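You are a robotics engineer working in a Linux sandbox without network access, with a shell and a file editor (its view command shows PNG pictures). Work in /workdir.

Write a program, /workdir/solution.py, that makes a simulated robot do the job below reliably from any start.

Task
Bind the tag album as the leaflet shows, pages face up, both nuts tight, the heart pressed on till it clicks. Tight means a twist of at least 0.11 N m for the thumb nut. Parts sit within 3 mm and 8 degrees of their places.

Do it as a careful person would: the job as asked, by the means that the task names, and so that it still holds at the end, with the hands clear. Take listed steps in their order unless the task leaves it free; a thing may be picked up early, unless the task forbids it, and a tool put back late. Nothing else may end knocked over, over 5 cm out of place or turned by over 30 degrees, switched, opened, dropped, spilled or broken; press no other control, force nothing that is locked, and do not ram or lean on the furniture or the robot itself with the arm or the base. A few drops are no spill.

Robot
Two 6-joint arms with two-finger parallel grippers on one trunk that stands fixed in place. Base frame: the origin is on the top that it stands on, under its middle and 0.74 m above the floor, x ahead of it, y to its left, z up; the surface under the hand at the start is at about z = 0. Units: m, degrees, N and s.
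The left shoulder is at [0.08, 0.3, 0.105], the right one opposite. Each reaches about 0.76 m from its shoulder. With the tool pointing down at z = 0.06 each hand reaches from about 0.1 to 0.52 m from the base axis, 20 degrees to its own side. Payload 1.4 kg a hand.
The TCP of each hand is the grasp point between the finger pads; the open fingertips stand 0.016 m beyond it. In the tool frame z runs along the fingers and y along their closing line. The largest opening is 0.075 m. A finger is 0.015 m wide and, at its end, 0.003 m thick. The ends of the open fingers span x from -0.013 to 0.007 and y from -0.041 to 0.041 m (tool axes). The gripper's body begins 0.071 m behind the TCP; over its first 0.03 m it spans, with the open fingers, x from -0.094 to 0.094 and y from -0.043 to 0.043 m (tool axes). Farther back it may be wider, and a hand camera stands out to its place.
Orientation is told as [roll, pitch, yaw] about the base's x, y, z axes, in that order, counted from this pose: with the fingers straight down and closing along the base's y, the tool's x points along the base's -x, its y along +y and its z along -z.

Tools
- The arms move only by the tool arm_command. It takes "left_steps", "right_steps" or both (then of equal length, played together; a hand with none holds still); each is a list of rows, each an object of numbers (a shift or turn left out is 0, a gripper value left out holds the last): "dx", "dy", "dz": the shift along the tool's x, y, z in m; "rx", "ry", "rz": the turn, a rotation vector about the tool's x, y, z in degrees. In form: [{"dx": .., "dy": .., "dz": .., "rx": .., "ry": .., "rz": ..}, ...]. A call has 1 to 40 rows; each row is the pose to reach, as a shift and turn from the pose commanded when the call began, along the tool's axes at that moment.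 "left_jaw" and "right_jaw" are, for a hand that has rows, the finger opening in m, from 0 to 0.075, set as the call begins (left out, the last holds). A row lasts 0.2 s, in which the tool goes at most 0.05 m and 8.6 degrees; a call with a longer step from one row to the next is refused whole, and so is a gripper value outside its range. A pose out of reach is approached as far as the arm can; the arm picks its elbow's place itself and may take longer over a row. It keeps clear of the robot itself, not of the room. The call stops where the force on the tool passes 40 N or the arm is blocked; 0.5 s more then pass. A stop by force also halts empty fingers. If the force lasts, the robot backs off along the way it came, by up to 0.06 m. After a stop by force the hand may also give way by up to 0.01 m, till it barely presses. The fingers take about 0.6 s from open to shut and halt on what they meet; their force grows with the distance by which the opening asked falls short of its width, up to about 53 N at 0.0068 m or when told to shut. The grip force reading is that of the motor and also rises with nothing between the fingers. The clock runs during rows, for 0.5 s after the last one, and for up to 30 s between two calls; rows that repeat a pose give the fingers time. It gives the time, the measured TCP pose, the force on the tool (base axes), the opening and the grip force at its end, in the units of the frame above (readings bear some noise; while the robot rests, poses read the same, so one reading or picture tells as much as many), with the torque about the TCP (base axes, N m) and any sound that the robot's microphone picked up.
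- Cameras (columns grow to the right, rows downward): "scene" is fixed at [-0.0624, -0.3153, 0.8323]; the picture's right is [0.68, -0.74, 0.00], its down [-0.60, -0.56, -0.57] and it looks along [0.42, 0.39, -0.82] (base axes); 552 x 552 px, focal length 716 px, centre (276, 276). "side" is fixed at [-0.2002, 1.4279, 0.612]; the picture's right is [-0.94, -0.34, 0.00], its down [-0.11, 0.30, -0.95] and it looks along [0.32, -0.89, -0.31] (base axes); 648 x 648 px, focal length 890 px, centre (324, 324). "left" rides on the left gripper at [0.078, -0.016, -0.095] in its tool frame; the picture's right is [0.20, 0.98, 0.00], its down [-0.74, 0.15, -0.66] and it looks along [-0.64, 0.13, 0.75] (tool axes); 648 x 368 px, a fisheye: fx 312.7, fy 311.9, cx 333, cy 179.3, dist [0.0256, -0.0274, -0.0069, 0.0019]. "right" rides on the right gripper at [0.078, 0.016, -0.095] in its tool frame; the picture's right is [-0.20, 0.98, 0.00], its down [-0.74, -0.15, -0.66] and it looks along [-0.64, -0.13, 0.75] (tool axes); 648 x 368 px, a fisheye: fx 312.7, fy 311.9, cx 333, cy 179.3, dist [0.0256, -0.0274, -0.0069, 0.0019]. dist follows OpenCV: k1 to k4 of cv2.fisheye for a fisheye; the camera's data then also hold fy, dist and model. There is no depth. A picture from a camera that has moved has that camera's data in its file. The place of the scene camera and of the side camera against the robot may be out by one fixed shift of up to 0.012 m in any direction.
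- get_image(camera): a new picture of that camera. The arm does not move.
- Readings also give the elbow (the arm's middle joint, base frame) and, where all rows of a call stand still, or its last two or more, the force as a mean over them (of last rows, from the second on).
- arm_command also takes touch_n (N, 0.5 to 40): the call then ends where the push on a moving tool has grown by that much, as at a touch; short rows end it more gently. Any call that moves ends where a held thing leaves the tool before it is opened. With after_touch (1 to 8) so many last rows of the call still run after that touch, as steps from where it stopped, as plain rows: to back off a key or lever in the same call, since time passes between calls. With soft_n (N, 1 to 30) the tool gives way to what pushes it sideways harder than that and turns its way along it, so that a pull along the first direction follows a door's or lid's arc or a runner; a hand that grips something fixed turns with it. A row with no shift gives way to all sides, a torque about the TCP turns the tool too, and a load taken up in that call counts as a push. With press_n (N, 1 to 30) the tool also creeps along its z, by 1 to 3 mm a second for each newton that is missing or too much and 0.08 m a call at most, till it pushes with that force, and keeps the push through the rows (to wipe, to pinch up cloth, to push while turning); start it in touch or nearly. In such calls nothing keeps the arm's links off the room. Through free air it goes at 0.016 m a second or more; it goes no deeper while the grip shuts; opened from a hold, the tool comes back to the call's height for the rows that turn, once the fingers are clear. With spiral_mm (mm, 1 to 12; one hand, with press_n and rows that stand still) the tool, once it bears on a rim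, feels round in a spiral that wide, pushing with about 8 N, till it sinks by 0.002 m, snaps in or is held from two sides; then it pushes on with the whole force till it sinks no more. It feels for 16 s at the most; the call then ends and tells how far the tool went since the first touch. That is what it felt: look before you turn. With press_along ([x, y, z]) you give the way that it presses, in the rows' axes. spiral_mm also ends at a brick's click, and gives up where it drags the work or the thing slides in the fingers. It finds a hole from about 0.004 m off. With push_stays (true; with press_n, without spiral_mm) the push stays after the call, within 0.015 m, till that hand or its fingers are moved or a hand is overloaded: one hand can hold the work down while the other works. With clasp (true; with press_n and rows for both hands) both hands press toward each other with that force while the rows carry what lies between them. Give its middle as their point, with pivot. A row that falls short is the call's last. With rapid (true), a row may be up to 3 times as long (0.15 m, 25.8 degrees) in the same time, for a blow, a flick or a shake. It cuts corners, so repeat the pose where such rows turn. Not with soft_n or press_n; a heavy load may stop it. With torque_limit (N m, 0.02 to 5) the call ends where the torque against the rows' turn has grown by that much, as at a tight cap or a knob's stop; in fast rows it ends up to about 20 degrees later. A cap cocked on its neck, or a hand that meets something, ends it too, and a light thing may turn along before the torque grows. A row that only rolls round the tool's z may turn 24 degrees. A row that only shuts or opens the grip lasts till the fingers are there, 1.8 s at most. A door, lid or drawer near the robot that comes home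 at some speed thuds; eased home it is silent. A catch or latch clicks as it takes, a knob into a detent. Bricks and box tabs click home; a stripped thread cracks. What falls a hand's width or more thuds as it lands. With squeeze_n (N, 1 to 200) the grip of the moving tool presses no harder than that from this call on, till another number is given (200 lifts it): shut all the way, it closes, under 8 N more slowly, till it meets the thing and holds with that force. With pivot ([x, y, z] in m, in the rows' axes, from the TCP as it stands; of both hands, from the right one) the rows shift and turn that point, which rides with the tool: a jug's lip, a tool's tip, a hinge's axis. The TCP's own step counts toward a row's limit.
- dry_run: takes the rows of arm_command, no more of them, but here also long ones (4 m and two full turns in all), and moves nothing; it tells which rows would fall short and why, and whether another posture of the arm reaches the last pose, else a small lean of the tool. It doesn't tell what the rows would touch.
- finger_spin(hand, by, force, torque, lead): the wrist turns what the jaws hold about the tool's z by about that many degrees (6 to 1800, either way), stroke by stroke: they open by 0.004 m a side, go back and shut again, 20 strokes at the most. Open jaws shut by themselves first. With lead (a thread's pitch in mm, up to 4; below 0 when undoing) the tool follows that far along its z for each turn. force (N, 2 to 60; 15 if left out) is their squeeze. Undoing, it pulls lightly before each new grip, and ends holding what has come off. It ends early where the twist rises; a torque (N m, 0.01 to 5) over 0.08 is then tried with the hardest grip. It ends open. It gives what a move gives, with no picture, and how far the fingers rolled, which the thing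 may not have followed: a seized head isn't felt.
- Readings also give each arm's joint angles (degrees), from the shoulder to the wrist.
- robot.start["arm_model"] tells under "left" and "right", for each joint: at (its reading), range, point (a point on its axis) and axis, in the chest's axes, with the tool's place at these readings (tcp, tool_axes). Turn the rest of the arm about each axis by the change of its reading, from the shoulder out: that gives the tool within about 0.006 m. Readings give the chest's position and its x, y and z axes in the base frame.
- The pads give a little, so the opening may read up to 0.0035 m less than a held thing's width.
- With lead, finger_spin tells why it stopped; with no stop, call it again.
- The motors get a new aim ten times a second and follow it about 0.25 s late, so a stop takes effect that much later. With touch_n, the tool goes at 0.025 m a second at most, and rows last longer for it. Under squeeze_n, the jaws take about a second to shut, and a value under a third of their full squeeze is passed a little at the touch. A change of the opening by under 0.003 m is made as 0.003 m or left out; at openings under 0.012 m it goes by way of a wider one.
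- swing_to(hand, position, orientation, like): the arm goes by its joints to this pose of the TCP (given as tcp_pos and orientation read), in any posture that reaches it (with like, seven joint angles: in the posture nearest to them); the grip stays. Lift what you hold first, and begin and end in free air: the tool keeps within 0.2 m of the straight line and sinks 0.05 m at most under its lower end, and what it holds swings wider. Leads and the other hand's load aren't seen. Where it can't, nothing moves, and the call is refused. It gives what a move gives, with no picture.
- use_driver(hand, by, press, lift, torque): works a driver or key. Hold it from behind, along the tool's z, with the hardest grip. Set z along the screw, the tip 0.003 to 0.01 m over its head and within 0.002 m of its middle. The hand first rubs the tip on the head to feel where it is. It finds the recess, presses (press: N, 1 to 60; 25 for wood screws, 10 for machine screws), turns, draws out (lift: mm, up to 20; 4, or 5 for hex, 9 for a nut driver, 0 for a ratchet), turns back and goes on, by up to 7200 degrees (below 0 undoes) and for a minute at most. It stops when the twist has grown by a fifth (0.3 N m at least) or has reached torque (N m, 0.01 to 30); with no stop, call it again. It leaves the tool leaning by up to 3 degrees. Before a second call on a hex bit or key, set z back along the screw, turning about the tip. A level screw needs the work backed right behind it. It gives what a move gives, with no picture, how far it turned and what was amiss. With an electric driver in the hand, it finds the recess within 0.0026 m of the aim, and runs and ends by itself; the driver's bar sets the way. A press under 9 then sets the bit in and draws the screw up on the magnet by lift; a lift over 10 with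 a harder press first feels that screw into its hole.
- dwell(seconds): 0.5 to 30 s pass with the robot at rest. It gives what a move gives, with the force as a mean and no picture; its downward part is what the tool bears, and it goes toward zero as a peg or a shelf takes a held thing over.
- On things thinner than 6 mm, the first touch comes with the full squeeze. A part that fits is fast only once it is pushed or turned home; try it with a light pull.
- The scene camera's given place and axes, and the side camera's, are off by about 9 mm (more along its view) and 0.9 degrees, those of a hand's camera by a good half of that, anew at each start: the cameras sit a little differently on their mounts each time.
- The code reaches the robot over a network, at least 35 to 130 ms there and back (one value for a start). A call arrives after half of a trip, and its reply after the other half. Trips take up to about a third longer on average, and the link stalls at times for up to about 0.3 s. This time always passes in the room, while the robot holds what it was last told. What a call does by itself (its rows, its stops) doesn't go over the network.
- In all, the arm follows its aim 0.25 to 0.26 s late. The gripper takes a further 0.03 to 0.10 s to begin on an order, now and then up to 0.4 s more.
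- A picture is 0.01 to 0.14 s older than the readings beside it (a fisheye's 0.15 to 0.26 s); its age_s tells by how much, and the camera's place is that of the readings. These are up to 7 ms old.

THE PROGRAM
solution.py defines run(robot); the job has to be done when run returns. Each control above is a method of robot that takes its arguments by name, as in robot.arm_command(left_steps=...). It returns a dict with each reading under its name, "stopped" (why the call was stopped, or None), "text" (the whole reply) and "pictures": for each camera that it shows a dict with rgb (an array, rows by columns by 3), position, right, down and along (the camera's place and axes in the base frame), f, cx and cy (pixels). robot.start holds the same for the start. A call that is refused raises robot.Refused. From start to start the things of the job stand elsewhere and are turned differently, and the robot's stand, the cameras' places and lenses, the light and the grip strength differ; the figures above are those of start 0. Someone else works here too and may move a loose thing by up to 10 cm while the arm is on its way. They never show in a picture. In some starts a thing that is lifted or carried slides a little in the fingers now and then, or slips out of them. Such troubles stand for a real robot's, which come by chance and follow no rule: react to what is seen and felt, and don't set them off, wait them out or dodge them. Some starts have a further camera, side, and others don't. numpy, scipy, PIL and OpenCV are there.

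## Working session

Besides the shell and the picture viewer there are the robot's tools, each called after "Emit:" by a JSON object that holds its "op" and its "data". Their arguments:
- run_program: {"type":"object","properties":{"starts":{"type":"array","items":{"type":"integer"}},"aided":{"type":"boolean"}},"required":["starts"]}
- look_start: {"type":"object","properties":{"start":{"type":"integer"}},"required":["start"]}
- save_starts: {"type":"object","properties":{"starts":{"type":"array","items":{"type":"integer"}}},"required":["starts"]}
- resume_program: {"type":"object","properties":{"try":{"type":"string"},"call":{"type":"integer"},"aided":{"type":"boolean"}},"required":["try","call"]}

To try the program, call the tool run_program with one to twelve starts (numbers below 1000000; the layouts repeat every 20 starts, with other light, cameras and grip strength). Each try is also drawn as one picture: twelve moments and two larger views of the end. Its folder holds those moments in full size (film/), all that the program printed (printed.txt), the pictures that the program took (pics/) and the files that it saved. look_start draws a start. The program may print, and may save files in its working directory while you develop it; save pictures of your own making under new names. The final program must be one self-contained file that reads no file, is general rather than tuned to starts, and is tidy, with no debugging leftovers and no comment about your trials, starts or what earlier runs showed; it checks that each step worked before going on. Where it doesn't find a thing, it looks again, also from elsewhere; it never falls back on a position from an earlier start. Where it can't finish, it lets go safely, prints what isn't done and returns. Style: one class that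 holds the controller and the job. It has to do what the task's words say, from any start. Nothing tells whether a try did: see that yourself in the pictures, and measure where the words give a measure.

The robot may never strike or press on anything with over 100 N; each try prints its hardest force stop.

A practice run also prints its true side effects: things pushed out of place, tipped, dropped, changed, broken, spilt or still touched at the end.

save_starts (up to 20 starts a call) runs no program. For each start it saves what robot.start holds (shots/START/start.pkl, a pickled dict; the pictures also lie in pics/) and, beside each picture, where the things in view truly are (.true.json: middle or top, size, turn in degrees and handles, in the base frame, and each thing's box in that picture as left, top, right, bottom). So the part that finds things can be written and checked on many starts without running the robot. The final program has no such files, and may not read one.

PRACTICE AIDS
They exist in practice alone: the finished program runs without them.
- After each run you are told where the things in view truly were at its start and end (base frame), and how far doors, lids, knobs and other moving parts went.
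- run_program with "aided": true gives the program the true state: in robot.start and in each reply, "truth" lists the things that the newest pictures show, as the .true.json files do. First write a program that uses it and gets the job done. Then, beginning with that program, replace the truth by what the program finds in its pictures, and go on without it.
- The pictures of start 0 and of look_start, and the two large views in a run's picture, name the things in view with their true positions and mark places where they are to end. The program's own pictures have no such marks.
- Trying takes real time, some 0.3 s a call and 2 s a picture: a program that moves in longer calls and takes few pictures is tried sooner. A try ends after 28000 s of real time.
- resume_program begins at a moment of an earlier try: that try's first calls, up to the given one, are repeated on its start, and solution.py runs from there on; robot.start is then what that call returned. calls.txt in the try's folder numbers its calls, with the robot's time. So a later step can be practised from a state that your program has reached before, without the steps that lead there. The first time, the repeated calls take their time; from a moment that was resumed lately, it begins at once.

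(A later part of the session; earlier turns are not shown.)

Emit:
{"op": "run_program", "data": {"starts": [21,22,40,41,42,43,44,45,47,48,49,50]}}

```text
start 21: the program ran to its end; ended at 1265 s after 523 calls; force stops 0; side effects: none; picture: runs/048_start21/film.png
truly, at the start (base frame, m): spine strip middle [0.257, 0.005, 0.021], turned 0.0 degrees; album page middle [0.327, 0.32, 0.022], turned -90.0 degrees; spine strip middle [0.257, -0.041, 0.021], turned 0.0 degrees; album page middle [0.227, 0.32, 0.022], turned -90.0 degrees; spine strip middle [0.257, -0.087, 0.021], turned 0.0 degrees; album page middle [0.422, 0.32, 0.022], turned -90.0 degrees; spine strip middle [0.257, -0.133, 0.021], turned 0.0 degrees; album front cover middle [0.417, -0.075, 0.023], turned -90.0 degrees; thumb nut middle [0.349, 0.005, 0.017], turned -72.0 degrees; thumb nut middle [0.432, 0.22, 0.017], turned -85.0 degrees; heart brad middle [0.363, 0.215, 0.018], turned 8.0 degrees; folded teal t-shirt middle [0.282, -0.284, 0.03], turned -89.0 degrees; folded teal t-shirt middle [0.288, -0.279, 0.01], turned -91.0 degrees; album kit board middle [0.322, 0.12, 0.01], turned -90.0 degrees; album back cover middle [0.287, 0.12, 0.029], turned -90.0 degrees; album leaflet middle [0.595, 0.162, 0.133], turned -90.0 degrees
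truly, at the end (base frame, m): album page middle [0.288, 0.12, 0.021], turned -90.0 degrees; spine strip middle [0.306, 0.12, 0.022], turned -90.0 degrees; album page middle [0.288, 0.12, 0.028], turned -90.0 degrees; spine strip middle [0.307, 0.119, 0.029], turned -90.0 degrees; album page middle [0.288, 0.12, 0.035], turned -90.0 degrees; spine strip middle [0.306, 0.12, 0.036], turned -90.0 degrees; album front cover middle [0.287, 0.12, 0.043], turned -90.0 degrees; thumb nut middle [0.306, 0.08, 0.047], turned -32.0 degrees; thumb nut middle [0.306, 0.16, 0.047], turned -64.0 degrees; heart brad middle [0.279, 0.089, 0.049], turned -91.0 degrees; folded teal t-shirt middle [0.282, -0.284, 0.03], turned -89.0 degrees; yellow t-shirt middle [0.314, 0.533, 0.037], its own corners (two of the hem, then the upper outer ends) [[0.328, 0.484, 0.005], [0.268, 0.502, 0.006], [0.227, 0.531, 0.005], [0.327, 0.568, 0.006]], the middle of its top edge [0.268, 0.515, 0.051], 18% lying open; folded teal t-shirt middle [0.288, -0.279, 0.01], turned -91.0 degrees; t-shirt basket middle [0.302, 0.53, 0.033], turned 0.0 degrees; album back cover middle [0.287, 0.12, 0.029], turned -90.0 degrees; album kit board middle [0.322, 0.12, 0.01], turned -90.0 degrees
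The album is bound.
cpu 67.198509405 t 1264.5

start 22: the program ran to its end; ended at 1338 s after 557 calls; force stops 0; side effects: none; picture: runs/048_start22/film.png
truly, at the start (base frame, m): spine strip middle [0.207, 0.055, 0.021], turned 0.0 degrees; album page middle [0.277, 0.37, 0.022], turned -90.0 degrees; spine strip middle [0.207, 0.009, 0.021], turned 0.0 degrees; album page middle [0.177, 0.37, 0.022], turned -90.0 degrees; spine strip middle [0.207, -0.037, 0.021], turned 0.0 degrees; album page middle [0.372, 0.37, 0.022], turned -90.0 degrees; spine strip middle [0.207, -0.083, 0.021], turned 0.0 degrees; album front cover middle [0.367, -0.025, 0.023], turned -90.0 degrees; thumb nut middle [0.303, 0.108, 0.017], turned 170.0 degrees; thumb nut middle [0.37, 0.224, 0.017], turned 163.0 degrees; heart brad middle [0.376, 0.106, 0.018], turned 38.0 degrees; folded teal t-shirt middle [0.232, -0.234, 0.03], turned -89.0 degrees; folded teal t-shirt middle [0.238, -0.229, 0.01], turned -91.0 degrees; album kit board middle [0.272, 0.17, 0.01], turned -90.0 degrees; album leaflet middle [0.545, 0.135, 0.133], turned -88.0 degrees; album back cover middle [0.237, 0.17, 0.029], turned -90.0 degrees
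truly, at the end (base frame, m): album page middle [0.237, 0.17, 0.021], turned -89.0 degrees; spine strip middle [0.256, 0.17, 0.022], turned -90.0 degrees; album page middle [0.237, 0.17, 0.028], turned -90.0 degrees; spine strip middle [0.256, 0.17, 0.029], turned -90.0 degrees; album page middle [0.237, 0.17, 0.035], turned -90.0 degrees; spine strip middle [0.256, 0.17, 0.036], turned -90.0 degrees; album front cover middle [0.237, 0.169, 0.043], turned -90.0 degrees; thumb nut middle [0.256, 0.13, 0.047], turned 170.0 degrees; thumb nut middle [0.256, 0.21, 0.047], turned 178.0 degrees; heart brad middle [0.229, 0.138, 0.049], turned -90.0 degrees; folded teal t-shirt middle [0.232, -0.234, 0.03], turned -89.0 degrees; folded teal t-shirt middle [0.238, -0.229, 0.01], turned -91.0 degrees; yellow t-shirt middle [0.264, 0.583, 0.037], its own corners (two of the hem, then the upper outer ends) [[0.278, 0.534, 0.005], [0.218, 0.552, 0.006], [0.177, 0.581, 0.005], [0.277, 0.618, 0.006]], the middle of its top edge [0.218, 0.565, 0.051], 18% lying open; t-shirt basket middle [0.252, 0.58, 0.033], turned 0.0 degrees; album back cover middle [0.237, 0.17, 0.029], turned -90.0 degrees; album kit board middle [0.272, 0.17, 0.01], turned -90.0 degrees
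Setback: the left arm was stopped: stopped in row 11 (left hand): the held thing left the tool; the commanded 
The album is bound.
cpu 74.428357203 t 1338.4

start 40: the program ran to its end; ended at 1475 s after 593 calls; force stops 0; side effects: none; picture: runs/048_start40/film.png
truly, at the start (base frame, m): spine strip middle [0.307, -0.045, 0.021], turned 0.0 degrees; album page middle [0.377, 0.27, 0.022], turned -90.0 degrees; spine strip middle [0.307, -0.091, 0.021], turned 0.0 degrees; album page middle [0.277, 0.27, 0.022], turned -90.0 degrees; spine strip middle [0.307, -0.137, 0.021], turned 0.0 degrees; album page middle [0.472, 0.27, 0.022], turned -90.0 degrees; spine strip middle [0.307, -0.183, 0.021], turned 0.0 degrees; album front cover middle [0.467, -0.125, 0.023], turned -90.0 degrees; thumb nut middle [0.415, -0.004, 0.017], turned -146.0 degrees; thumb nut middle [0.505, 0.083, 0.017], turned 89.0 degrees; heart brad middle [0.417, 0.07, 0.018], turned 41.0 degrees; folded teal t-shirt middle [0.332, -0.334, 0.03], turned -89.0 degrees; folded teal t-shirt middle [0.338, -0.329, 0.01], turned -91.0 degrees; yellow t-shirt middle [0.364, 0.483, 0.037], its own corners (two of the hem, then the upper outer ends) [[0.378, 0.434, 0.005], [0.318, 0.452, 0.006], [0.277, 0.481, 0.005], [0.377, 0.518, 0.006]], the middle of its top edge [0.318, 0.465, 0.051], 18% lying open; t-shirt basket middle [0.352, 0.48, 0.033], turned 0.0 degrees; album kit board middle [0.372, 0.07, 0.01], turned -90.0 degrees
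truly, at the end (base frame, m): spine strip middle [0.356, 0.07, 0.015], turned -90.0 degrees; album page middle [0.337, 0.07, 0.021], turned -90.0 degrees; spine strip middle [0.356, 0.071, 0.022], turned -91.0 degrees; album page middle [0.337, 0.07, 0.028], turned -90.0 degrees; spine strip middle [0.356, 0.07, 0.029], turned 90.0 degrees; album page middle [0.337, 0.07, 0.035], turned -90.0 degrees; spine strip middle [0.356, 0.07, 0.036], turned 90.0 degrees; album front cover middle [0.337, 0.07, 0.043], turned -90.0 degrees; thumb nut middle [0.356, 0.11, 0.047], turned -97.0 degrees; thumb nut middle [0.356, 0.03, 0.047], turned -99.0 degrees; heart brad middle [0.329, 0.039, 0.049], turned -91.0 degrees; folded teal t-shirt middle [0.332, -0.334, 0.03], turned -89.0 degrees; folded teal t-shirt middle [0.338, -0.329, 0.01], turned -91.0 degrees; yellow t-shirt middle [0.364, 0.483, 0.037], its own corners (two of the hem, then the upper outer ends) [[0.378, 0.434, 0.005], [0.318, 0.452, 0.006], [0.277, 0.481, 0.005], [0.377, 0.518, 0.006]], the middle of its top edge [0.318, 0.465, 0.051], 18% lying open; t-shirt basket middle [0.352, 0.48, 0.033], turned 0.0 degrees; album back cover middle [0.337, 0.07, 0.029], turned -90.0 degrees
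Setback: the thumb nut is not where it was seen [373].
Setback: the left camera cannot make out the kit [392].
Setback: the left camera cannot make out the kit [408].
The album is bound.
cpu 86.876952017 t 1475.2

start 41: the program ran to its end; ended at 1271 s after 532 calls; force stops 0; side effects: none; picture: runs/048_start41/film.png
truly, at the start (base frame, m): spine strip middle [0.257, 0.005, 0.021], turned 0.0 degrees; album page middle [0.327, 0.32, 0.022], turned -90.0 degrees; spine strip middle [0.257, -0.041, 0.021], turned 0.0 degrees; album page middle [0.227, 0.32, 0.022], turned -90.0 degrees; spine strip middle [0.257, -0.087, 0.021], turned 0.0 degrees; album page middle [0.422, 0.32, 0.022], turned -90.0 degrees; spine strip middle [0.257, -0.133, 0.021], turned 0.0 degrees; album front cover middle [0.417, -0.075, 0.023], turned -90.0 degrees; thumb nut middle [0.349, 0.005, 0.017], turned -72.0 degrees; thumb nut middle [0.432, 0.22, 0.017], turned -85.0 degrees; heart brad middle [0.363, 0.215, 0.018], turned 8.0 degrees; folded teal t-shirt middle [0.282, -0.284, 0.03], turned -89.0 degrees; folded teal t-shirt middle [0.288, -0.279, 0.01], turned -91.0 degrees; album kit board middle [0.322, 0.12, 0.01], turned -90.0 degrees; album back cover middle [0.287, 0.12, 0.029], turned -90.0 degrees; album leaflet middle [0.595, 0.162, 0.133], turned -90.0 degrees
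truly, at the end (base frame, m): spine strip middle [0.306, 0.12, 0.015], turned -90.0 degrees; album page middle [0.287, 0.12, 0.021], turned -90.0 degrees; spine strip middle [0.306, 0.12, 0.022], turned -90.0 degrees; album page middle [0.287, 0.12, 0.028], turned -91.0 degrees; spine strip middle [0.305, 0.12, 0.029], turned -91.0 degrees; album page middle [0.287, 0.119, 0.035], turned -91.0 degrees; spine strip middle [0.306, 0.119, 0.036], turned -91.0 degrees; album front cover middle [0.287, 0.12, 0.043], turned -91.0 degrees; thumb nut middle [0.306, 0.16, 0.047], turned -25.0 degrees; thumb nut middle [0.306, 0.08, 0.047], turned -83.0 degrees; heart brad middle [0.278, 0.089, 0.049], turned -91.0 degrees; folded teal t-shirt middle [0.282, -0.284, 0.03], turned -89.0 degrees; yellow t-shirt middle [0.314, 0.533, 0.037], its own corners (two of the hem, then the upper outer ends) [[0.328, 0.484, 0.005], [0.268, 0.502, 0.006], [0.227, 0.531, 0.005], [0.327, 0.568, 0.006]], the middle of its top edge [0.268, 0.515, 0.051], 18% lying open; folded teal t-shirt middle [0.288, -0.279, 0.01], turned -91.0 degrees; t-shirt basket middle [0.302, 0.53, 0.033], turned 0.0 degrees; album back cover middle [0.287, 0.12, 0.029], turned -90.0 degrees
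The album is bound.
cpu 69.426670424 t 1270.6

start 42: the program ran to its end; ended at 1270 s after 521 calls; force stops 0; side effects: none; picture: runs/048_start42/film.png
truly, at the start (base frame, m): spine strip middle [0.207, 0.055, 0.021], turned 0.0 degrees; album page middle [0.277, 0.37, 0.022], turned -90.0 degrees; spine strip middle [0.207, 0.009, 0.021], turned 0.0 degrees; album page middle [0.177, 0.37, 0.022], turned -90.0 degrees; spine strip middle [0.207, -0.037, 0.021], turned 0.0 degrees; album page middle [0.372, 0.37, 0.022], turned -90.0 degrees; spine strip middle [0.207, -0.083, 0.021], turned 0.0 degrees; album front cover middle [0.367, -0.025, 0.023], turned -90.0 degrees; thumb nut middle [0.303, 0.108, 0.017], turned 170.0 degrees; thumb nut middle [0.37, 0.224, 0.017], turned 163.0 degrees; heart brad middle [0.376, 0.106, 0.018], turned 38.0 degrees; folded teal t-shirt middle [0.232, -0.234, 0.03], turned -89.0 degrees; folded teal t-shirt middle [0.238, -0.229, 0.01], turned -91.0 degrees; album kit board middle [0.272, 0.17, 0.01], turned -90.0 degrees; album leaflet middle [0.545, 0.135, 0.133], turned -88.0 degrees; album back cover middle [0.237, 0.17, 0.029], turned -90.0 degrees
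truly, at the end (base frame, m): album page middle [0.237, 0.169, 0.021], turned -91.0 degrees; spine strip middle [0.256, 0.169, 0.022], turned -91.0 degrees; album page middle [0.237, 0.169, 0.028], turned -91.0 degrees; spine strip middle [0.256, 0.169, 0.029], turned -91.0 degrees; album page middle [0.236, 0.169, 0.035], turned -90.0 degrees; spine strip middle [0.256, 0.169, 0.036], turned -90.0 degrees; album front cover middle [0.237, 0.169, 0.043], turned -90.0 degrees; thumb nut middle [0.256, 0.13, 0.047], turned 171.0 degrees; thumb nut middle [0.256, 0.21, 0.047], turned -175.0 degrees; heart brad middle [0.229, 0.138, 0.049], turned -90.0 degrees; folded teal t-shirt middle [0.232, -0.234, 0.03], turned -89.0 degrees; folded teal t-shirt middle [0.238, -0.229, 0.01], turned -91.0 degrees; yellow t-shirt middle [0.264, 0.583, 0.037], its own corners (two of the hem, then the upper outer ends) [[0.278, 0.534, 0.005], [0.218, 0.552, 0.006], [0.177, 0.581, 0.005], [0.277, 0.618, 0.006]], the middle of its top edge [0.218, 0.565, 0.051], 18% lying open; t-shirt basket middle [0.252, 0.58, 0.033], turned 0.0 degrees; album back cover middle [0.237, 0.17, 0.029], turned -90.0 degrees; album kit board middle [0.272, 0.17, 0.01], turned -90.0 degrees
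Setback: the left arm was stopped: stopped in row 6 (left hand): the held thing left the tool; the commanded p
The album is bound.
cpu 72.344541152 t 1269.8

start 43: the program ran to its end; ended at 1471 s after 588 calls; force stops 0; side effects: none; picture: runs/048_start43/film.png
truly, at the start (base frame, m): spine strip middle [0.257, -0.045, 0.021], turned 0.0 degrees; album page middle [0.327, 0.27, 0.022], turned -90.0 degrees; spine strip middle [0.257, -0.091, 0.021], turned 0.0 degrees; album page middle [0.227, 0.27, 0.022], turned -90.0 degrees; spine strip middle [0.257, -0.137, 0.021], turned 0.0 degrees; album page middle [0.422, 0.27, 0.022], turned -90.0 degrees; spine strip middle [0.257, -0.183, 0.021], turned 0.0 degrees; album front cover middle [0.417, -0.125, 0.023], turned -90.0 degrees; thumb nut middle [0.38, 0.162, 0.017], turned -80.0 degrees; thumb nut middle [0.341, -0.091, 0.017], turned 103.0 degrees; heart brad middle [0.46, 0.146, 0.018], turned -24.0 degrees; folded teal t-shirt middle [0.282, -0.334, 0.03], turned -89.0 degrees; folded teal t-shirt middle [0.288, -0.329, 0.01], turned -91.0 degrees; yellow t-shirt middle [0.314, 0.483, 0.037], its own corners (two of the hem, then the upper outer ends) [[0.328, 0.434, 0.005], [0.268, 0.452, 0.006], [0.227, 0.481, 0.005], [0.327, 0.518, 0.006]], the middle of its top edge [0.268, 0.465, 0.051], 18% lying open; t-shirt basket middle [0.302, 0.48, 0.033], turned 0.0 degrees; album kit board middle [0.322, 0.07, 0.01], turned -90.0 degrees
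truly, at the end (base frame, m): spine strip middle [0.306, 0.07, 0.015], turned -90.0 degrees; album page middle [0.287, 0.07, 0.021], turned -90.0 degrees; spine strip middle [0.305, 0.07, 0.022], turned -90.0 degrees; album page middle [0.287, 0.07, 0.028], turned -90.0 degrees; spine strip middle [0.306, 0.07, 0.029], turned 90.0 degrees; album page middle [0.287, 0.07, 0.035], turned -90.0 degrees; spine strip middle [0.306, 0.07, 0.036], turned 90.0 degrees; album front cover middle [0.287, 0.07, 0.043], turned -90.0 degrees; thumb nut middle [0.306, 0.11, 0.047], turned -77.0 degrees; thumb nut middle [0.306, 0.03, 0.047], turned 119.0 degrees; heart brad middle [0.279, 0.039, 0.049], turned -90.0 degrees; folded teal t-shirt middle [0.282, -0.334, 0.03], turned -89.0 degrees; yellow t-shirt middle [0.314, 0.483, 0.037], its own corners (two of the hem, then the upper outer ends) [[0.328, 0.434, 0.005], [0.268, 0.452, 0.006], [0.227, 0.481, 0.005], [0.327, 0.518, 0.006]], the middle of its top edge [0.268, 0.465, 0.051], 18% lying open; folded teal t-shirt middle [0.288, -0.329, 0.01], turned -91.0 degrees; t-shirt basket middle [0.302, 0.48, 0.033], turned 0.0 degrees; album back cover middle [0.287, 0.07, 0.029], turned -90.0 degrees
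The album is bound.
cpu 74.502066222 t 1470.4

start 44: the program ran to its end; ended at 1397 s after 627 calls; force stops 1, the hardest at 42 N; side effects: none; picture: runs/048_start44/film.png
truly, at the start (base frame, m): spine strip middle [0.207, 0.005, 0.021], turned 0.0 degrees; album page middle [0.277, 0.32, 0.022], turned -90.0 degrees; spine strip middle [0.207, -0.041, 0.021], turned 0.0 degrees; album page middle [0.177, 0.32, 0.022], turned -90.0 degrees; spine strip middle [0.207, -0.087, 0.021], turned 0.0 degrees; album page middle [0.372, 0.32, 0.022], turned -90.0 degrees; spine strip middle [0.207, -0.133, 0.021], turned 0.0 degrees; album front cover middle [0.367, -0.075, 0.023], turned -90.0 degrees; thumb nut middle [0.336, 0.147, 0.017], turned 89.0 degrees; thumb nut middle [0.311, 0.101, 0.017], turned 81.0 degrees; heart brad middle [0.409, 0.044, 0.018], turned 2.0 degrees; folded teal t-shirt middle [0.232, -0.284, 0.03], turned -89.0 degrees; folded teal t-shirt middle [0.238, -0.279, 0.01], turned -91.0 degrees; album leaflet middle [0.549, 0.112, 0.133], turned -89.0 degrees; album kit board middle [0.272, 0.12, 0.01], turned -90.0 degrees; album back cover middle [0.237, 0.12, 0.029], turned -90.0 degrees
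truly, at the end (base frame, m): spine strip middle [0.256, 0.12, 0.015], turned -90.0 degrees; album page middle [0.238, 0.12, 0.021], turned -89.0 degrees; spine strip middle [0.256, 0.12, 0.022], turned -89.0 degrees; album page middle [0.237, 0.12, 0.028], turned -89.0 degrees; spine strip middle [0.256, 0.12, 0.029], turned -89.0 degrees; album page middle [0.237, 0.12, 0.035], turned -89.0 degrees; spine strip middle [0.256, 0.12, 0.036], turned 90.0 degrees; album front cover middle [0.238, 0.12, 0.043], turned -89.0 degrees; thumb nut middle [0.257, 0.08, 0.047], turned 50.0 degrees; thumb nut middle [0.256, 0.16, 0.047], turned 96.0 degrees; heart brad middle [0.23, 0.089, 0.049], turned -89.0 degrees; folded teal t-shirt middle [0.232, -0.284, 0.03], turned -89.0 degrees; yellow t-shirt middle [0.264, 0.533, 0.037], its own corners (two of the hem, then the upper outer ends) [[0.278, 0.484, 0.005], [0.218, 0.502, 0.006], [0.177, 0.531, 0.005], [0.277, 0.568, 0.006]], the middle of its top edge [0.218, 0.515, 0.051], 18% lying open; folded teal t-shirt middle [0.238, -0.279, 0.01], turned -91.0 degrees; t-shirt basket middle [0.252, 0.53, 0.033], turned 0.0 degrees; album back cover middle [0.237, 0.12, 0.029], turned -90.0 degrees
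PRESS 607 heart (np.float64(0.167074874039859), np.float64(2.461273129879924))
The album is bound.
cpu 77.446111003 t 1397.3

start 45: the program ran to its end; ended at 796 s after 1740 calls; force stops 0; side effects: none; picture: runs/048_start45/film.png
truly, at the start (base frame, m): spine strip middle [0.207, 0.005, 0.021], turned 0.0 degrees; album page middle [0.277, 0.32, 0.022], turned -90.0 degrees; spine strip middle [0.207, -0.041, 0.021], turned 0.0 degrees; album page middle [0.177, 0.32, 0.022], turned -90.0 degrees; spine strip middle [0.207, -0.087, 0.021], turned 0.0 degrees; album page middle [0.372, 0.32, 0.022], turned -90.0 degrees; spine strip middle [0.207, -0.133, 0.021], turned 0.0 degrees; album front cover middle [0.367, -0.075, 0.023], turned -90.0 degrees; thumb nut middle [0.389, 0.024, 0.017], turned 120.0 degrees; thumb nut middle [0.405, 0.214, 0.017], turned 19.0 degrees; heart brad middle [0.299, -0.012, 0.018], turned 43.0 degrees; folded teal t-shirt middle [0.232, -0.284, 0.03], turned -89.0 degrees; folded teal t-shirt middle [0.238, -0.279, 0.01], turned -91.0 degrees; album leaflet middle [0.542, 0.12, 0.133], turned -90.0 degrees; album kit board middle [0.272, 0.12, 0.01], turned -90.0 degrees; album back cover middle [0.237, 0.12, 0.029], turned -90.0 degrees
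truly, at the end (base frame, m): spine strip middle [0.256, 0.12, 0.015], turned 90.0 degrees; album page middle [0.237, 0.12, 0.021], turned -90.0 degrees; spine strip middle [0.256, 0.12, 0.022], turned 90.0 degrees; album page middle [0.173, 0.347, 0.022], turned -84.0 degrees; spine strip middle [0.207, -0.087, 0.021], turned 0.0 degrees; album page middle [0.372, 0.32, 0.022], turned -90.0 degrees; spine strip middle [0.207, -0.133, 0.021], turned 0.0 degrees; album front cover middle [0.367, -0.075, 0.023], turned -90.0 degrees; thumb nut middle [0.389, 0.024, 0.017], turned 120.0 degrees; thumb nut middle [0.405, 0.214, 0.017], turned 19.0 degrees; heart brad middle [0.299, -0.012, 0.018], turned 43.0 degrees; folded teal t-shirt middle [0.232, -0.284, 0.03], turned -89.0 degrees; folded teal t-shirt middle [0.238, -0.279, 0.01], turned -91.0 degrees; yellow t-shirt middle [0.264, 0.533, 0.037], its own corners (two of the hem, then the upper outer ends) [[0.278, 0.484, 0.005], [0.218, 0.502, 0.006], [0.177, 0.531, 0.005], [0.277, 0.568, 0.006]], the middle of its top edge [0.218, 0.515, 0.051], 18% lying open; t-shirt basket middle [0.252, 0.53, 0.033], turned 0.0 degrees; album back cover middle [0.237, 0.12, 0.029], turned -90.0 degrees
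SHOVE 292 blue page
Setback: the blue page is out of reach [308].
SHOVE 432 blue page
Setback: the blue page is out of reach [439].
SHOVE 562 blue page
Setback: the blue page is out of reach [569].
SHOVE 692 blue page
Stopping: the blue page could not be put in its place [1739].
Not in place: blue page, spine strip, pink page, spine strip, front cover, thumb nut, thumb nut, heart.
cpu 237.938815186 t 796.3

start 47: the program ran to its end; ended at 1680 s after 710 calls; force stops 0; side effects: none; picture: runs/048_start47/film.png
truly, at the start (base frame, m): spine strip middle [0.307, -0.095, 0.021], turned 0.0 degrees; album page middle [0.377, 0.22, 0.022], turned -90.0 degrees; spine strip middle [0.307, -0.141, 0.021], turned 0.0 degrees; album page middle [0.277, 0.22, 0.022], turned -90.0 degrees; spine strip middle [0.307, -0.187, 0.021], turned 0.0 degrees; album page middle [0.472, 0.22, 0.022], turned -90.0 degrees; spine strip middle [0.307, -0.233, 0.021], turned 0.0 degrees; album front cover middle [0.467, -0.175, 0.023], turned -90.0 degrees; thumb nut middle [0.506, 0.001, 0.017], turned -163.0 degrees; thumb nut middle [0.5, 0.092, 0.017], turned -81.0 degrees; heart brad middle [0.407, -0.073, 0.018], turned 151.0 degrees; folded teal t-shirt middle [0.332, -0.384, 0.03], turned -89.0 degrees; folded teal t-shirt middle [0.338, -0.379, 0.01], turned -91.0 degrees; yellow t-shirt middle [0.364, 0.433, 0.037], its own corners (two of the hem, then the upper outer ends) [[0.378, 0.384, 0.005], [0.318, 0.402, 0.006], [0.277, 0.431, 0.005], [0.377, 0.468, 0.006]], the middle of its top edge [0.318, 0.415, 0.051], 18% lying open; t-shirt basket middle [0.352, 0.43, 0.033], turned 0.0 degrees; album kit board middle [0.372, 0.02, 0.01],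 turned -90.0 degrees
truly, at the end (base frame, m): spine strip middle [0.356, 0.02, 0.015], turned -90.0 degrees; album page middle [0.337, 0.02, 0.021], turned -90.0 degrees; spine strip middle [0.356, 0.02, 0.022], turned 90.0 degrees; album page middle [0.338, 0.021, 0.028], turned -90.0 degrees; spine strip middle [0.356, 0.02, 0.029], turned 90.0 degrees; album page middle [0.337, 0.02, 0.035], turned -90.0 degrees; spine strip middle [0.356, 0.02, 0.036], turned 90.0 degrees; album front cover middle [0.337, 0.021, 0.043], turned -90.0 degrees; thumb nut middle [0.356, 0.06, 0.047], turned -149.0 degrees; thumb nut middle [0.356, -0.02, 0.047], turned -52.0 degrees; heart brad middle [0.329, -0.01, 0.049], turned -90.0 degrees; folded teal t-shirt middle [0.332, -0.384, 0.03], turned -89.0 degrees; yellow t-shirt middle [0.364, 0.433, 0.037], its own corners (two of the hem, then the upper outer ends) [[0.378, 0.384, 0.005], [0.318, 0.402, 0.006], [0.277, 0.431, 0.005], [0.377, 0.468, 0.006]], the middle of its top edge [0.318, 0.415, 0.051], 18% lying open; folded teal t-shirt middle [0.338, -0.379, 0.01], turned -91.0 degrees; t-shirt basket middle [0.352, 0.43, 0.033], turned 0.0 degrees; red tape gun middle [0.161, 0.72, 0.029], turned 0.0 degrees
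Setback: the blue page does not come to rest over its place [129].
Setback: the spine strip has shifted in the fingers [217].
The album is bound.
cpu 92.751082181 t 1679.8

start 48: the program ran to its end; ended at 1530 s after 601 calls; force stops 0; side effects: none; picture: runs/048_start48/film.png
truly, at the start (base frame, m): spine strip middle [0.257, -0.095, 0.021], turned 0.0 degrees; album page middle [0.327, 0.22, 0.022], turned -90.0 degrees; spine strip middle [0.257, -0.141, 0.021], turned 0.0 degrees; album page middle [0.227, 0.22, 0.022], turned -90.0 degrees; spine strip middle [0.257, -0.187, 0.021], turned 0.0 degrees; album page middle [0.422, 0.22, 0.022], turned -90.0 degrees; spine strip middle [0.257, -0.233, 0.021], turned 0.0 degrees; album front cover middle [0.417, -0.175, 0.023], turned -90.0 degrees; thumb nut middle [0.397, -0.006, 0.017], turned -129.0 degrees; thumb nut middle [0.433, -0.08, 0.017], turned -164.0 degrees; heart brad middle [0.454, -0.033, 0.018], turned -125.0 degrees; folded teal t-shirt middle [0.282, -0.384, 0.03], turned -89.0 degrees; yellow t-shirt middle [0.314, 0.433, 0.037], its own corners (two of the hem, then the upper outer ends) [[0.328, 0.384, 0.005], [0.268, 0.402, 0.006], [0.227, 0.431, 0.005], [0.327, 0.468, 0.006]], the middle of its top edge [0.268, 0.415, 0.051], 18% lying open; folded teal t-shirt middle [0.288, -0.379, 0.01], turned -91.0 degrees; t-shirt basket middle [0.302, 0.43, 0.033], turned 0.0 degrees; album kit board middle [0.322, 0.02, 0.01], turned -90.0 degrees
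truly, at the end (base frame, m): spine strip middle [0.306, 0.02, 0.015], turned 90.0 degrees; album page middle [0.287, 0.019, 0.021], turned -90.0 degrees; spine strip middle [0.306, 0.02, 0.022], turned 90.0 degrees; album page middle [0.287, 0.02, 0.028], turned -90.0 degrees; spine strip middle [0.306, 0.02, 0.029], turned 90.0 degrees; album page middle [0.287, 0.02, 0.035], turned -90.0 degrees; spine strip middle [0.306, 0.019, 0.036], turned 89.0 degrees; album front cover middle [0.287, 0.02, 0.043], turned -91.0 degrees; thumb nut middle [0.306, -0.02, 0.047], turned -107.0 degrees; thumb nut middle [0.306, 0.06, 0.047], turned -134.0 degrees; heart brad middle [0.279, -0.011, 0.049], turned -89.0 degrees; folded teal t-shirt middle [0.282, -0.384, 0.03], turned -89.0 degrees; yellow t-shirt middle [0.314, 0.433, 0.037], its own corners (two of the hem, then the upper outer ends) [[0.328, 0.384, 0.005], [0.268, 0.402, 0.006], [0.227, 0.431, 0.005], [0.327, 0.468, 0.006]], the middle of its top edge [0.268, 0.415, 0.051], 18% lying open; folded teal t-shirt middle [0.288, -0.379, 0.01], turned -91.0 degrees; t-shirt basket middle [0.302, 0.43, 0.033], turned 0.0 degrees; red tape gun middle [0.111, 0.72, 0.029], turned 0.0 degrees
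The album is bound.
cpu 81.823593029 t 1530.0

start 49: the program ran to its end; ended at 708 s after 1684 calls; force stops 0; side effects: none; picture: runs/048_start49/film.png
truly, at the start (base frame, m): spine strip middle [0.207, 0.005, 0.021], turned 0.0 degrees; album page middle [0.277, 0.32, 0.022], turned -90.0 degrees; spine strip middle [0.207, -0.041, 0.021], turned 0.0 degrees; album page middle [0.177, 0.32, 0.022], turned -90.0 degrees; spine strip middle [0.207, -0.087, 0.021], turned 0.0 degrees; album page middle [0.372, 0.32, 0.022], turned -90.0 degrees; spine strip middle [0.207, -0.133, 0.021], turned 0.0 degrees; album front cover middle [0.367, -0.075, 0.023], turned -90.0 degrees; thumb nut middle [0.403, 0.134, 0.017], turned -44.0 degrees; thumb nut middle [0.296, -0.005, 0.017], turned 125.0 degrees; heart brad middle [0.292, 0.057, 0.018], turned 112.0 degrees; folded teal t-shirt middle [0.232, -0.284, 0.03], turned -89.0 degrees; folded teal t-shirt middle [0.238, -0.279, 0.01], turned -91.0 degrees; album leaflet middle [0.539, 0.113, 0.133], turned -90.0 degrees; album kit board middle [0.272, 0.12, 0.01], turned -90.0 degrees; album back cover middle [0.237, 0.12, 0.029], turned -90.0 degrees
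truly, at the end (base frame, m): spine strip middle [0.256, 0.12, 0.015], turned -90.0 degrees; album page middle [0.237, 0.121, 0.021], turned -90.0 degrees; spine strip middle [0.256, 0.12, 0.022], turned -90.0 degrees; album page middle [0.173, 0.347, 0.022], turned -85.0 degrees; spine strip middle [0.207, -0.087, 0.021], turned 0.0 degrees; album page middle [0.372, 0.32, 0.022], turned -90.0 degrees; spine strip middle [0.207, -0.133, 0.021], turned 0.0 degrees; album front cover middle [0.367, -0.075, 0.023], turned -90.0 degrees; thumb nut middle [0.403, 0.134, 0.017], turned -44.0 degrees; thumb nut middle [0.296, -0.005, 0.017], turned 125.0 degrees; heart brad middle [0.292, 0.057, 0.018], turned 112.0 degrees; folded teal t-shirt middle [0.232, -0.284, 0.03], turned -89.0 degrees; folded teal t-shirt middle [0.238, -0.279, 0.01], turned -91.0 degrees; yellow t-shirt middle [0.264, 0.533, 0.037], its own corners (two of the hem, then the upper outer ends) [[0.278, 0.484, 0.005], [0.218, 0.502, 0.006], [0.177, 0.531, 0.005], [0.277, 0.568, 0.006]], the middle of its top edge [0.218, 0.515, 0.051], 18% lying open; t-shirt basket middle [0.252, 0.53, 0.033], turned 0.0 degrees; album back cover middle [0.237, 0.12, 0.029], turned -90.0 degrees
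SHOVE 274 blue page
Setback: the blue page is out of reach [290].
SHOVE 412 blue page
Setback: the blue page is out of reach [418].
SHOVE 539 blue page
Setback: the blue page is out of reach [545].
SHOVE 666 blue page
Stopping: the blue page could not be put in its place [1684].
Not in place: blue page, spine strip, pink page, spine strip, front cover, thumb nut, thumb nut, heart.
cpu 231.985318178 t 704.6

start 50: the program ran to its end; ended at 1401 s after 562 calls; force stops 0; side effects: none; picture: runs/048_start50/film.png
truly, at the start (base frame, m): spine strip middle [0.257, -0.095, 0.021], turned 0.0 degrees; album page middle [0.327, 0.22, 0.022], turned -90.0 degrees; spine strip middle [0.257, -0.141, 0.021], turned 0.0 degrees; album page middle [0.227, 0.22, 0.022], turned -90.0 degrees; spine strip middle [0.257, -0.187, 0.021], turned 0.0 degrees; album page middle [0.422, 0.22, 0.022], turned -90.0 degrees; spine strip middle [0.257, -0.233, 0.021], turned 0.0 degrees; album front cover middle [0.417, -0.175, 0.023], turned -90.0 degrees; thumb nut middle [0.463, 0.06, 0.017], turned -21.0 degrees; thumb nut middle [0.383, -0.026, 0.017], turned 140.0 degrees; heart brad middle [0.403, 0.083, 0.018], turned 135.0 degrees; folded teal t-shirt middle [0.282, -0.384, 0.03], turned -89.0 degrees; yellow t-shirt middle [0.314, 0.433, 0.037], its own corners (two of the hem, then the upper outer ends) [[0.328, 0.384, 0.005], [0.268, 0.402, 0.006], [0.227, 0.431, 0.005], [0.327, 0.468, 0.006]], the middle of its top edge [0.268, 0.415, 0.051], 18% lying open; folded teal t-shirt middle [0.288, -0.379, 0.01], turned -91.0 degrees; t-shirt basket middle [0.302, 0.43, 0.033], turned 0.0 degrees; album kit board middle [0.322, 0.02, 0.01],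 turned -90.0 degrees
truly, at the end (base frame, m): spine strip middle [0.306, 0.02, 0.015], turned 90.0 degrees; album page middle [0.287, 0.02, 0.021], turned -90.0 degrees; spine strip middle [0.306, 0.02, 0.022], turned 90.0 degrees; album page middle [0.287, 0.02, 0.028], turned -90.0 degrees; spine strip middle [0.306, 0.02, 0.029], turned 90.0 degrees; album page middle [0.287, 0.02, 0.035], turned -90.0 degrees; spine strip middle [0.306, 0.02, 0.036], turned 90.0 degrees; album front cover middle [0.287, 0.02, 0.043], turned -91.0 degrees; thumb nut middle [0.306, 0.06, 0.047], turned -26.0 degrees; thumb nut middle [0.306, -0.02, 0.047], turned 154.0 degrees; heart brad middle [0.278, -0.011, 0.049], turned -89.0 degrees; folded teal t-shirt middle [0.282, -0.384, 0.03], turned -89.0 degrees; yellow t-shirt middle [0.314, 0.433, 0.037], its own corners (two of the hem, then the upper outer ends) [[0.328, 0.384, 0.005], [0.268, 0.402, 0.006], [0.227, 0.431, 0.005], [0.327, 0.468, 0.006]], the middle of its top edge [0.268, 0.415, 0.051], 18% lying open; t-shirt basket middle [0.302, 0.43, 0.033], turned 0.0 degrees; folded teal t-shirt middle [0.288, -0.379, 0.01], turned -91.0 degrees; red tape gun middle [0.111, 0.72, 0.029], turned 0.0 degrees
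The album is bound.
cpu 68.079037386 t 1401.4
```

```bash
cd /workdir; ls; wc -l src/*.py; ls runs | tail -30
```

```text
__pycache__
al.py
ba.py
ba2.py
ba3.py
cal.pkl
dbg.py
devlib.py
e1.py
e10.py
e11.py
e12.py
e13.py
e2.py
e3.py
e4.py
e5.py
e6.py
e7.py
e8.py
e9.py
ed.py
evs.py
ex1.py
ex10.py
ex11.py
ex12.py
ex13.py
ex14.py
ex15.py
ex16.py
ex2.py
ex3.py
ex4.py
ex5.py
ex6.py
ex7.py
ex8.py
ex9.py
fing.pkl
fing2.pkl
g.json
kin.py
lib.py
lw.py
mk.sh
mkset.py
mont.py
mv.py
nutlog.py
pics
raw.py
rp.py
rs.py
rs2.py
runs
sb.py
sb2.py
set.pkl
sh.py
shots
show.py
show2.py
slides.py
solution.py
src
src_v1
src_v2
src_v3
src_v4
src_v5
src_v6
st.sh
st2.sh
start0
t1.py
t10.py
t11.py
t12.py
t2.py
t3.py
t4.py
t5.py
t6.py
t7.py
t8.py
t9.py
tk.py
ts.py
u1.py
u10.py
u11.py
u12.py
u2.py
u3.py
u4.py
u5.py
u6.py
u7.py
u8.py
u9.py
v
v1.py
v2.py
v3.py
v4.py
v5.py
v6.py
vis0.py
w1.py
w10.py
w11.py
w12.py
w13.py
w14.py
w2.py
w3.py
w4.py
w4o.py
w5.py
w6.py
w7.py
w8.py
w9.py
   72 src/a_geometry.py
  136 src/b_kit.py
  431 src/c_vision.py
   73 src/d_arm.py
 1052 src/e_job.py
    4 src/f_run.py
 1768 total
041_start36
042_start34
043_start34
044_start21
044_start22
044_start24
044_start27
044_start35
044_start37
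044_start38
044_start39
044_start46
044_start51
044_start53
044_start54
045_start21
046_start21
047_start37
048_start21
048_start22
048_start40
048_start41
048_start42
048_start43
048_start44
048_start45
048_start47
048_start48
048_start49
048_start50
```

```bash
cd /workdir; cat src/a_geometry.py src/b_kit.py
```

```text
"""Binds the tag album.

Lengths are in mm. Poses are 4 x 4 matrices in the kit board's frame, whose
origin is the middle of its top, unless a name says otherwise. Every picture of
a hand camera is matched with a drawn model of the kit. That tells where the
hand truly is, where the parts lie and how a held part sits in the fingers.
"""
from itertools import groupby, islice, product
from types import SimpleNamespace as Record

import cv2
import numpy as np
from numpy.linalg import inv, norm
from scipy.optimize import linprog
from scipy.spatial.transform import Rotation

# ------------------------------------------------------------------ geometry

DOWN = np.diag([-1., 1., -1., 1.])  # the tool with its fingers straight down


def twist(step):
    """The pose that has this shift and rotation vector."""
    pose = np.eye(4)
    pose[:3, :3] = cv2.Rodrigues(np.array(step[3:], float))[0]
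    pose[:3, 3] = step[:3]
    return pose


def untwist(pose):
    return np.r_[pose[:3, 3], Rotation.from_matrix(pose[:3, :3]).as_rotvec()]


def frame(x=0., y=0., z=0., yaw=0., pitch=0., roll=0.):
    pose = np.eye(4)
    pose[:3, :3] = Rotation.from_euler('ZYX', [yaw, pitch, roll], degrees=True).as_matrix()
    pose[:3, 3] = x, y, z
    return pose


def apply(pose, points):
    return np.asarray(points) @ pose[:3, :3].T + pose[:3, 3]


def nudge(pose, step):
    """The pose shifted and turned about its own origin, along the outer axes."""
    moved = twist(step) @ pose
    moved[:3, 3] = pose[:3, 3] + step[:3]
    return moved


def gap(pose, goal):
    """The step that nudges the pose to the goal."""
    return np.r_[goal[:3, 3] - pose[:3, 3], untwist(goal @ inv(pose))[3:]]


def raised(pose, height):
    return frame(z=height) @ pose


def heading(pose):
    return np.degrees(np.arctan2(pose[1, 0], pose[0, 0]))


def tilt(pose):
    return np.degrees(np.arccos(np.clip(abs(pose[2, 2]), 0, 1)))


def sigma(shift, rise, lean, turn):
    """Uncertainty of a pose: sideways and up in mm, in tilt and in heading in degrees."""
    return np.r_[shift, shift, rise, np.radians([lean, lean, turn])]


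# ------------------------------------------------------------------- the kit

GREY, DESK, WOOD, KRAFT = (175, 177, 173), (190, 165, 120), (180, 140, 100), (165, 128, 88)
CREAM, WHITE, DARK, BRASS = (228, 228, 218), (222, 225, 228), (45, 42, 42), (150, 112, 28)
ROSE, NAVY, LEAF, RED = (165, 65, 95), (58, 72, 122), (70, 128, 92), (165, 50, 65)
PAGES = dict(  # colour and tags, in the leaflet's order
    green=((80, 148, 102), (('heart', ROSE), ('disc', NAVY), ('card', LEAF))),
    blue=((75, 118, 185), (('heart', LEAF), ('disc', ROSE), ('card', NAVY))),
    pink=((232, 165, 188), (('card', NAVY), ('heart', LEAF), ('disc', ROSE))))
NEST = frame(-35)
SEAT = 8.  # height of the rails and bars on which the flat parts wait
STRIP_SEATS = [frame(-65, -115 - 46 * k, SEAT, 90) for k in range(4)]
SHEET_SEATS = [frame(x, y, SEAT) for x, y in ((5, 200), (-95, 200), (100, 200), (95, -195))]
SHEET, STRIP, COVER_LABEL = 3., 4., 5.8  # thicknesses
POSTS = np.array([[19., 40., 0.], [19., -40., 0.]])
POST_TOP = 37.2
LEDGE = 30.  # where the thread ends on the posts; holes that are off centre catch there
STACK_TOP = 30.5  # where the nuts bear on the front cover
SLOT = (-8.5, -30.9)
NUT_HEIGHT, COLLAR = 12., 7.5  # and the radius of its foot
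HEART_HEIGHT, PEG = 9., 5.
HEART_REST = frame(z=5.3, pitch=26)  # a loose heart leans on its peg and its lobes


def line(start, end, count):
    return np.linspace(start, end, count, endpoint=False)


def arc(x, y, radius, start, end, count):
    angle = np.radians(line(start, end, count))
    return np.c_[x + radius * np.cos(angle), y + radius * np.sin(angle)]


def lift(outline, z):
    return np.c_[outline, np.full(len(outline), z)]


def put(outline, x, y, yaw=0):
    return apply(frame(x, y, 0, yaw), lift(outline, 0))[:, :2]


def disc(radius, count=16):
    return arc(0, 0, radius, 0, 360, count)


def box(length, width, corner=0, step=3.2):
    sides = []
    for k, (a, b) in enumerate([(length / 2, width / 2), (width / 2, length / 2)] * 2):
        side = line((a, corner - b), (a, b - corner), max(2, round(2 * (b - corner) / step)))
        if corner:
            side = np.vstack([side, arc(a - corner, b - corner, corner, 0, 90, 3)])
        sides.append(put(side, 0, 0, 90 * k))
    return np.vstack(sides)


def heart(x, y, radius, tip):
    """Two round lobes at (x, +-y), and their tangents to a tip on the -x side."""
    start = -np.degrees(np.arcsin(y / radius))
    end = 360 + np.degrees(np.arctan2(-y, -tip - x) - np.arccos(radius / np.hypot(x + tip, y)))
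    half = np.vstack([arc(x, y, radius, start, end, 11), np.linspace(arc(x, y, radius, end, end, 1)[0], (-tip, 0), 8)])
    return np.vstack([half, half[-2:0:-1] * [1, -1]])


def prism(outline, low, high, colour, marks=(), weight=.7, shade=.62, shiny=False):
    """An upright prism with flat marks on its top. The weight says how far its edges are trusted."""
    return Record(outline=outline, low=low, high=high, colour=np.array(colour, float),
                  marks=marks, weight=weight, shade=shade, shiny=shiny)


def corners(shape):
    return np.vstack([lift(block.outline, z) for block in shape for z in (block.low, block.high)])


def laid(shape, pose):
    """This pose shifted so that the shape touches the ground, with its middle over the origin."""
    points = apply(pose, corners(shape))
    return frame(*-(points.min(0) + points.max(0))[:2] / 2, -points[:, 2].min()) @ pose


def holes(x):
    return [(put(disc(3.5), x, y), DARK) for y in POSTS[:, 1]]


def sheet_shape(colour, label_height, marks, pierced=True):
    return [prism(box(56, 112, 3), 0, SHEET, colour, holes(POSTS[0, 0]) if pierced else (), .5),
            prism(put(box(33, 100), -8.5, 0), SHEET, SHEET + label_height, CREAM, marks)]


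def tag_marks(tags):
    outlines = dict(disc=disc(13.55, 28), card=box(24.1, 28.15, 5.8), heart=heart(5, 7.27, 7.53, 12.6))
    return [(put(outlines[kind], -8.45, y, yaw), colour)
            for (kind, colour), y, yaw in zip(tags, (32, 0, -32), (-6, 1, 8))]


def board_shape():
    return [prism(box(300, 560, step=8), -11, 0, GREY, weight=.5)]


def fittings_shape():
    rails = [put(box(7.8, 170), x, -184) for x in (-33, -97)]
    bars = [put(box(39.3, 10), seat[0, 3] - 2, seat[1, 3] + y) for seat, y in product(SHEET_SEATS, (24, -24))]
    socket = prism(put(box(20.5, 24), 90, 0), 0, 8.4, WOOD, [(put(box(6.2, 9.6), 90, 0), DARK)], .5)
    return [prism(outline, 0, SEAT, WOOD, weight=.5) for outline in rails + bars] + [socket]


def nest_shape():
    ends = [put(box(73.1, 7.8), 0, y) for y in (60.55, -60.55)]
    sides = [put(box(7.8, 22.5), x, y) for x, y in product((32.65, -32.65), (45.4, -45.4))]
    return [prism(wall, 0, 5.8, WOOD, weight=.5) for wall in ends + sides]


def posts_shape():
    """In short lengths, so that the parts on them are drawn in between."""
    levels = np.linspace(SHEET, POST_TOP - 1.8, 12)
    lengths = [(2.92, low, high) for low, high in zip(levels, levels[1:])] + [(2.35, POST_TOP - .5, POST_TOP - .2)]
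    return [prism(put(disc(radius, 20), x, y), low, high, BRASS, shade=.9)
            for (x, y, _), (radius, low, high) in product(POSTS, lengths)]


def strip_shape():
    return [prism(box(16.15, 112, 3), 0, STRIP, WHITE, holes(0))]


def nut_shape():
    """A collar, the knurled wheel, and its flat top."""
    face, bore = np.multiply(BRASS, .8), [(disc(3.07), DARK)]
    return [prism(disc(COLLAR, 28), 0, .6, face, bore, 1.2, 1.25, True),
            prism(disc(10.05, 28), 3, NUT_HEIGHT - .6, BRASS, weight=1, shade=.95, shiny=True),
            prism(disc(9.05, 28), NUT_HEIGHT - .6, NUT_HEIGHT, face, bore, 1.2, 1.25, True)]


def heart_shape():
    return [prism(box(4, 7), -PEG, 0, np.multiply(RED, .6), weight=0),
            prism(heart(4.9, 6.94, 7.23, 12), 0, HEART_HEIGHT, RED, weight=1, shiny=True)]
```

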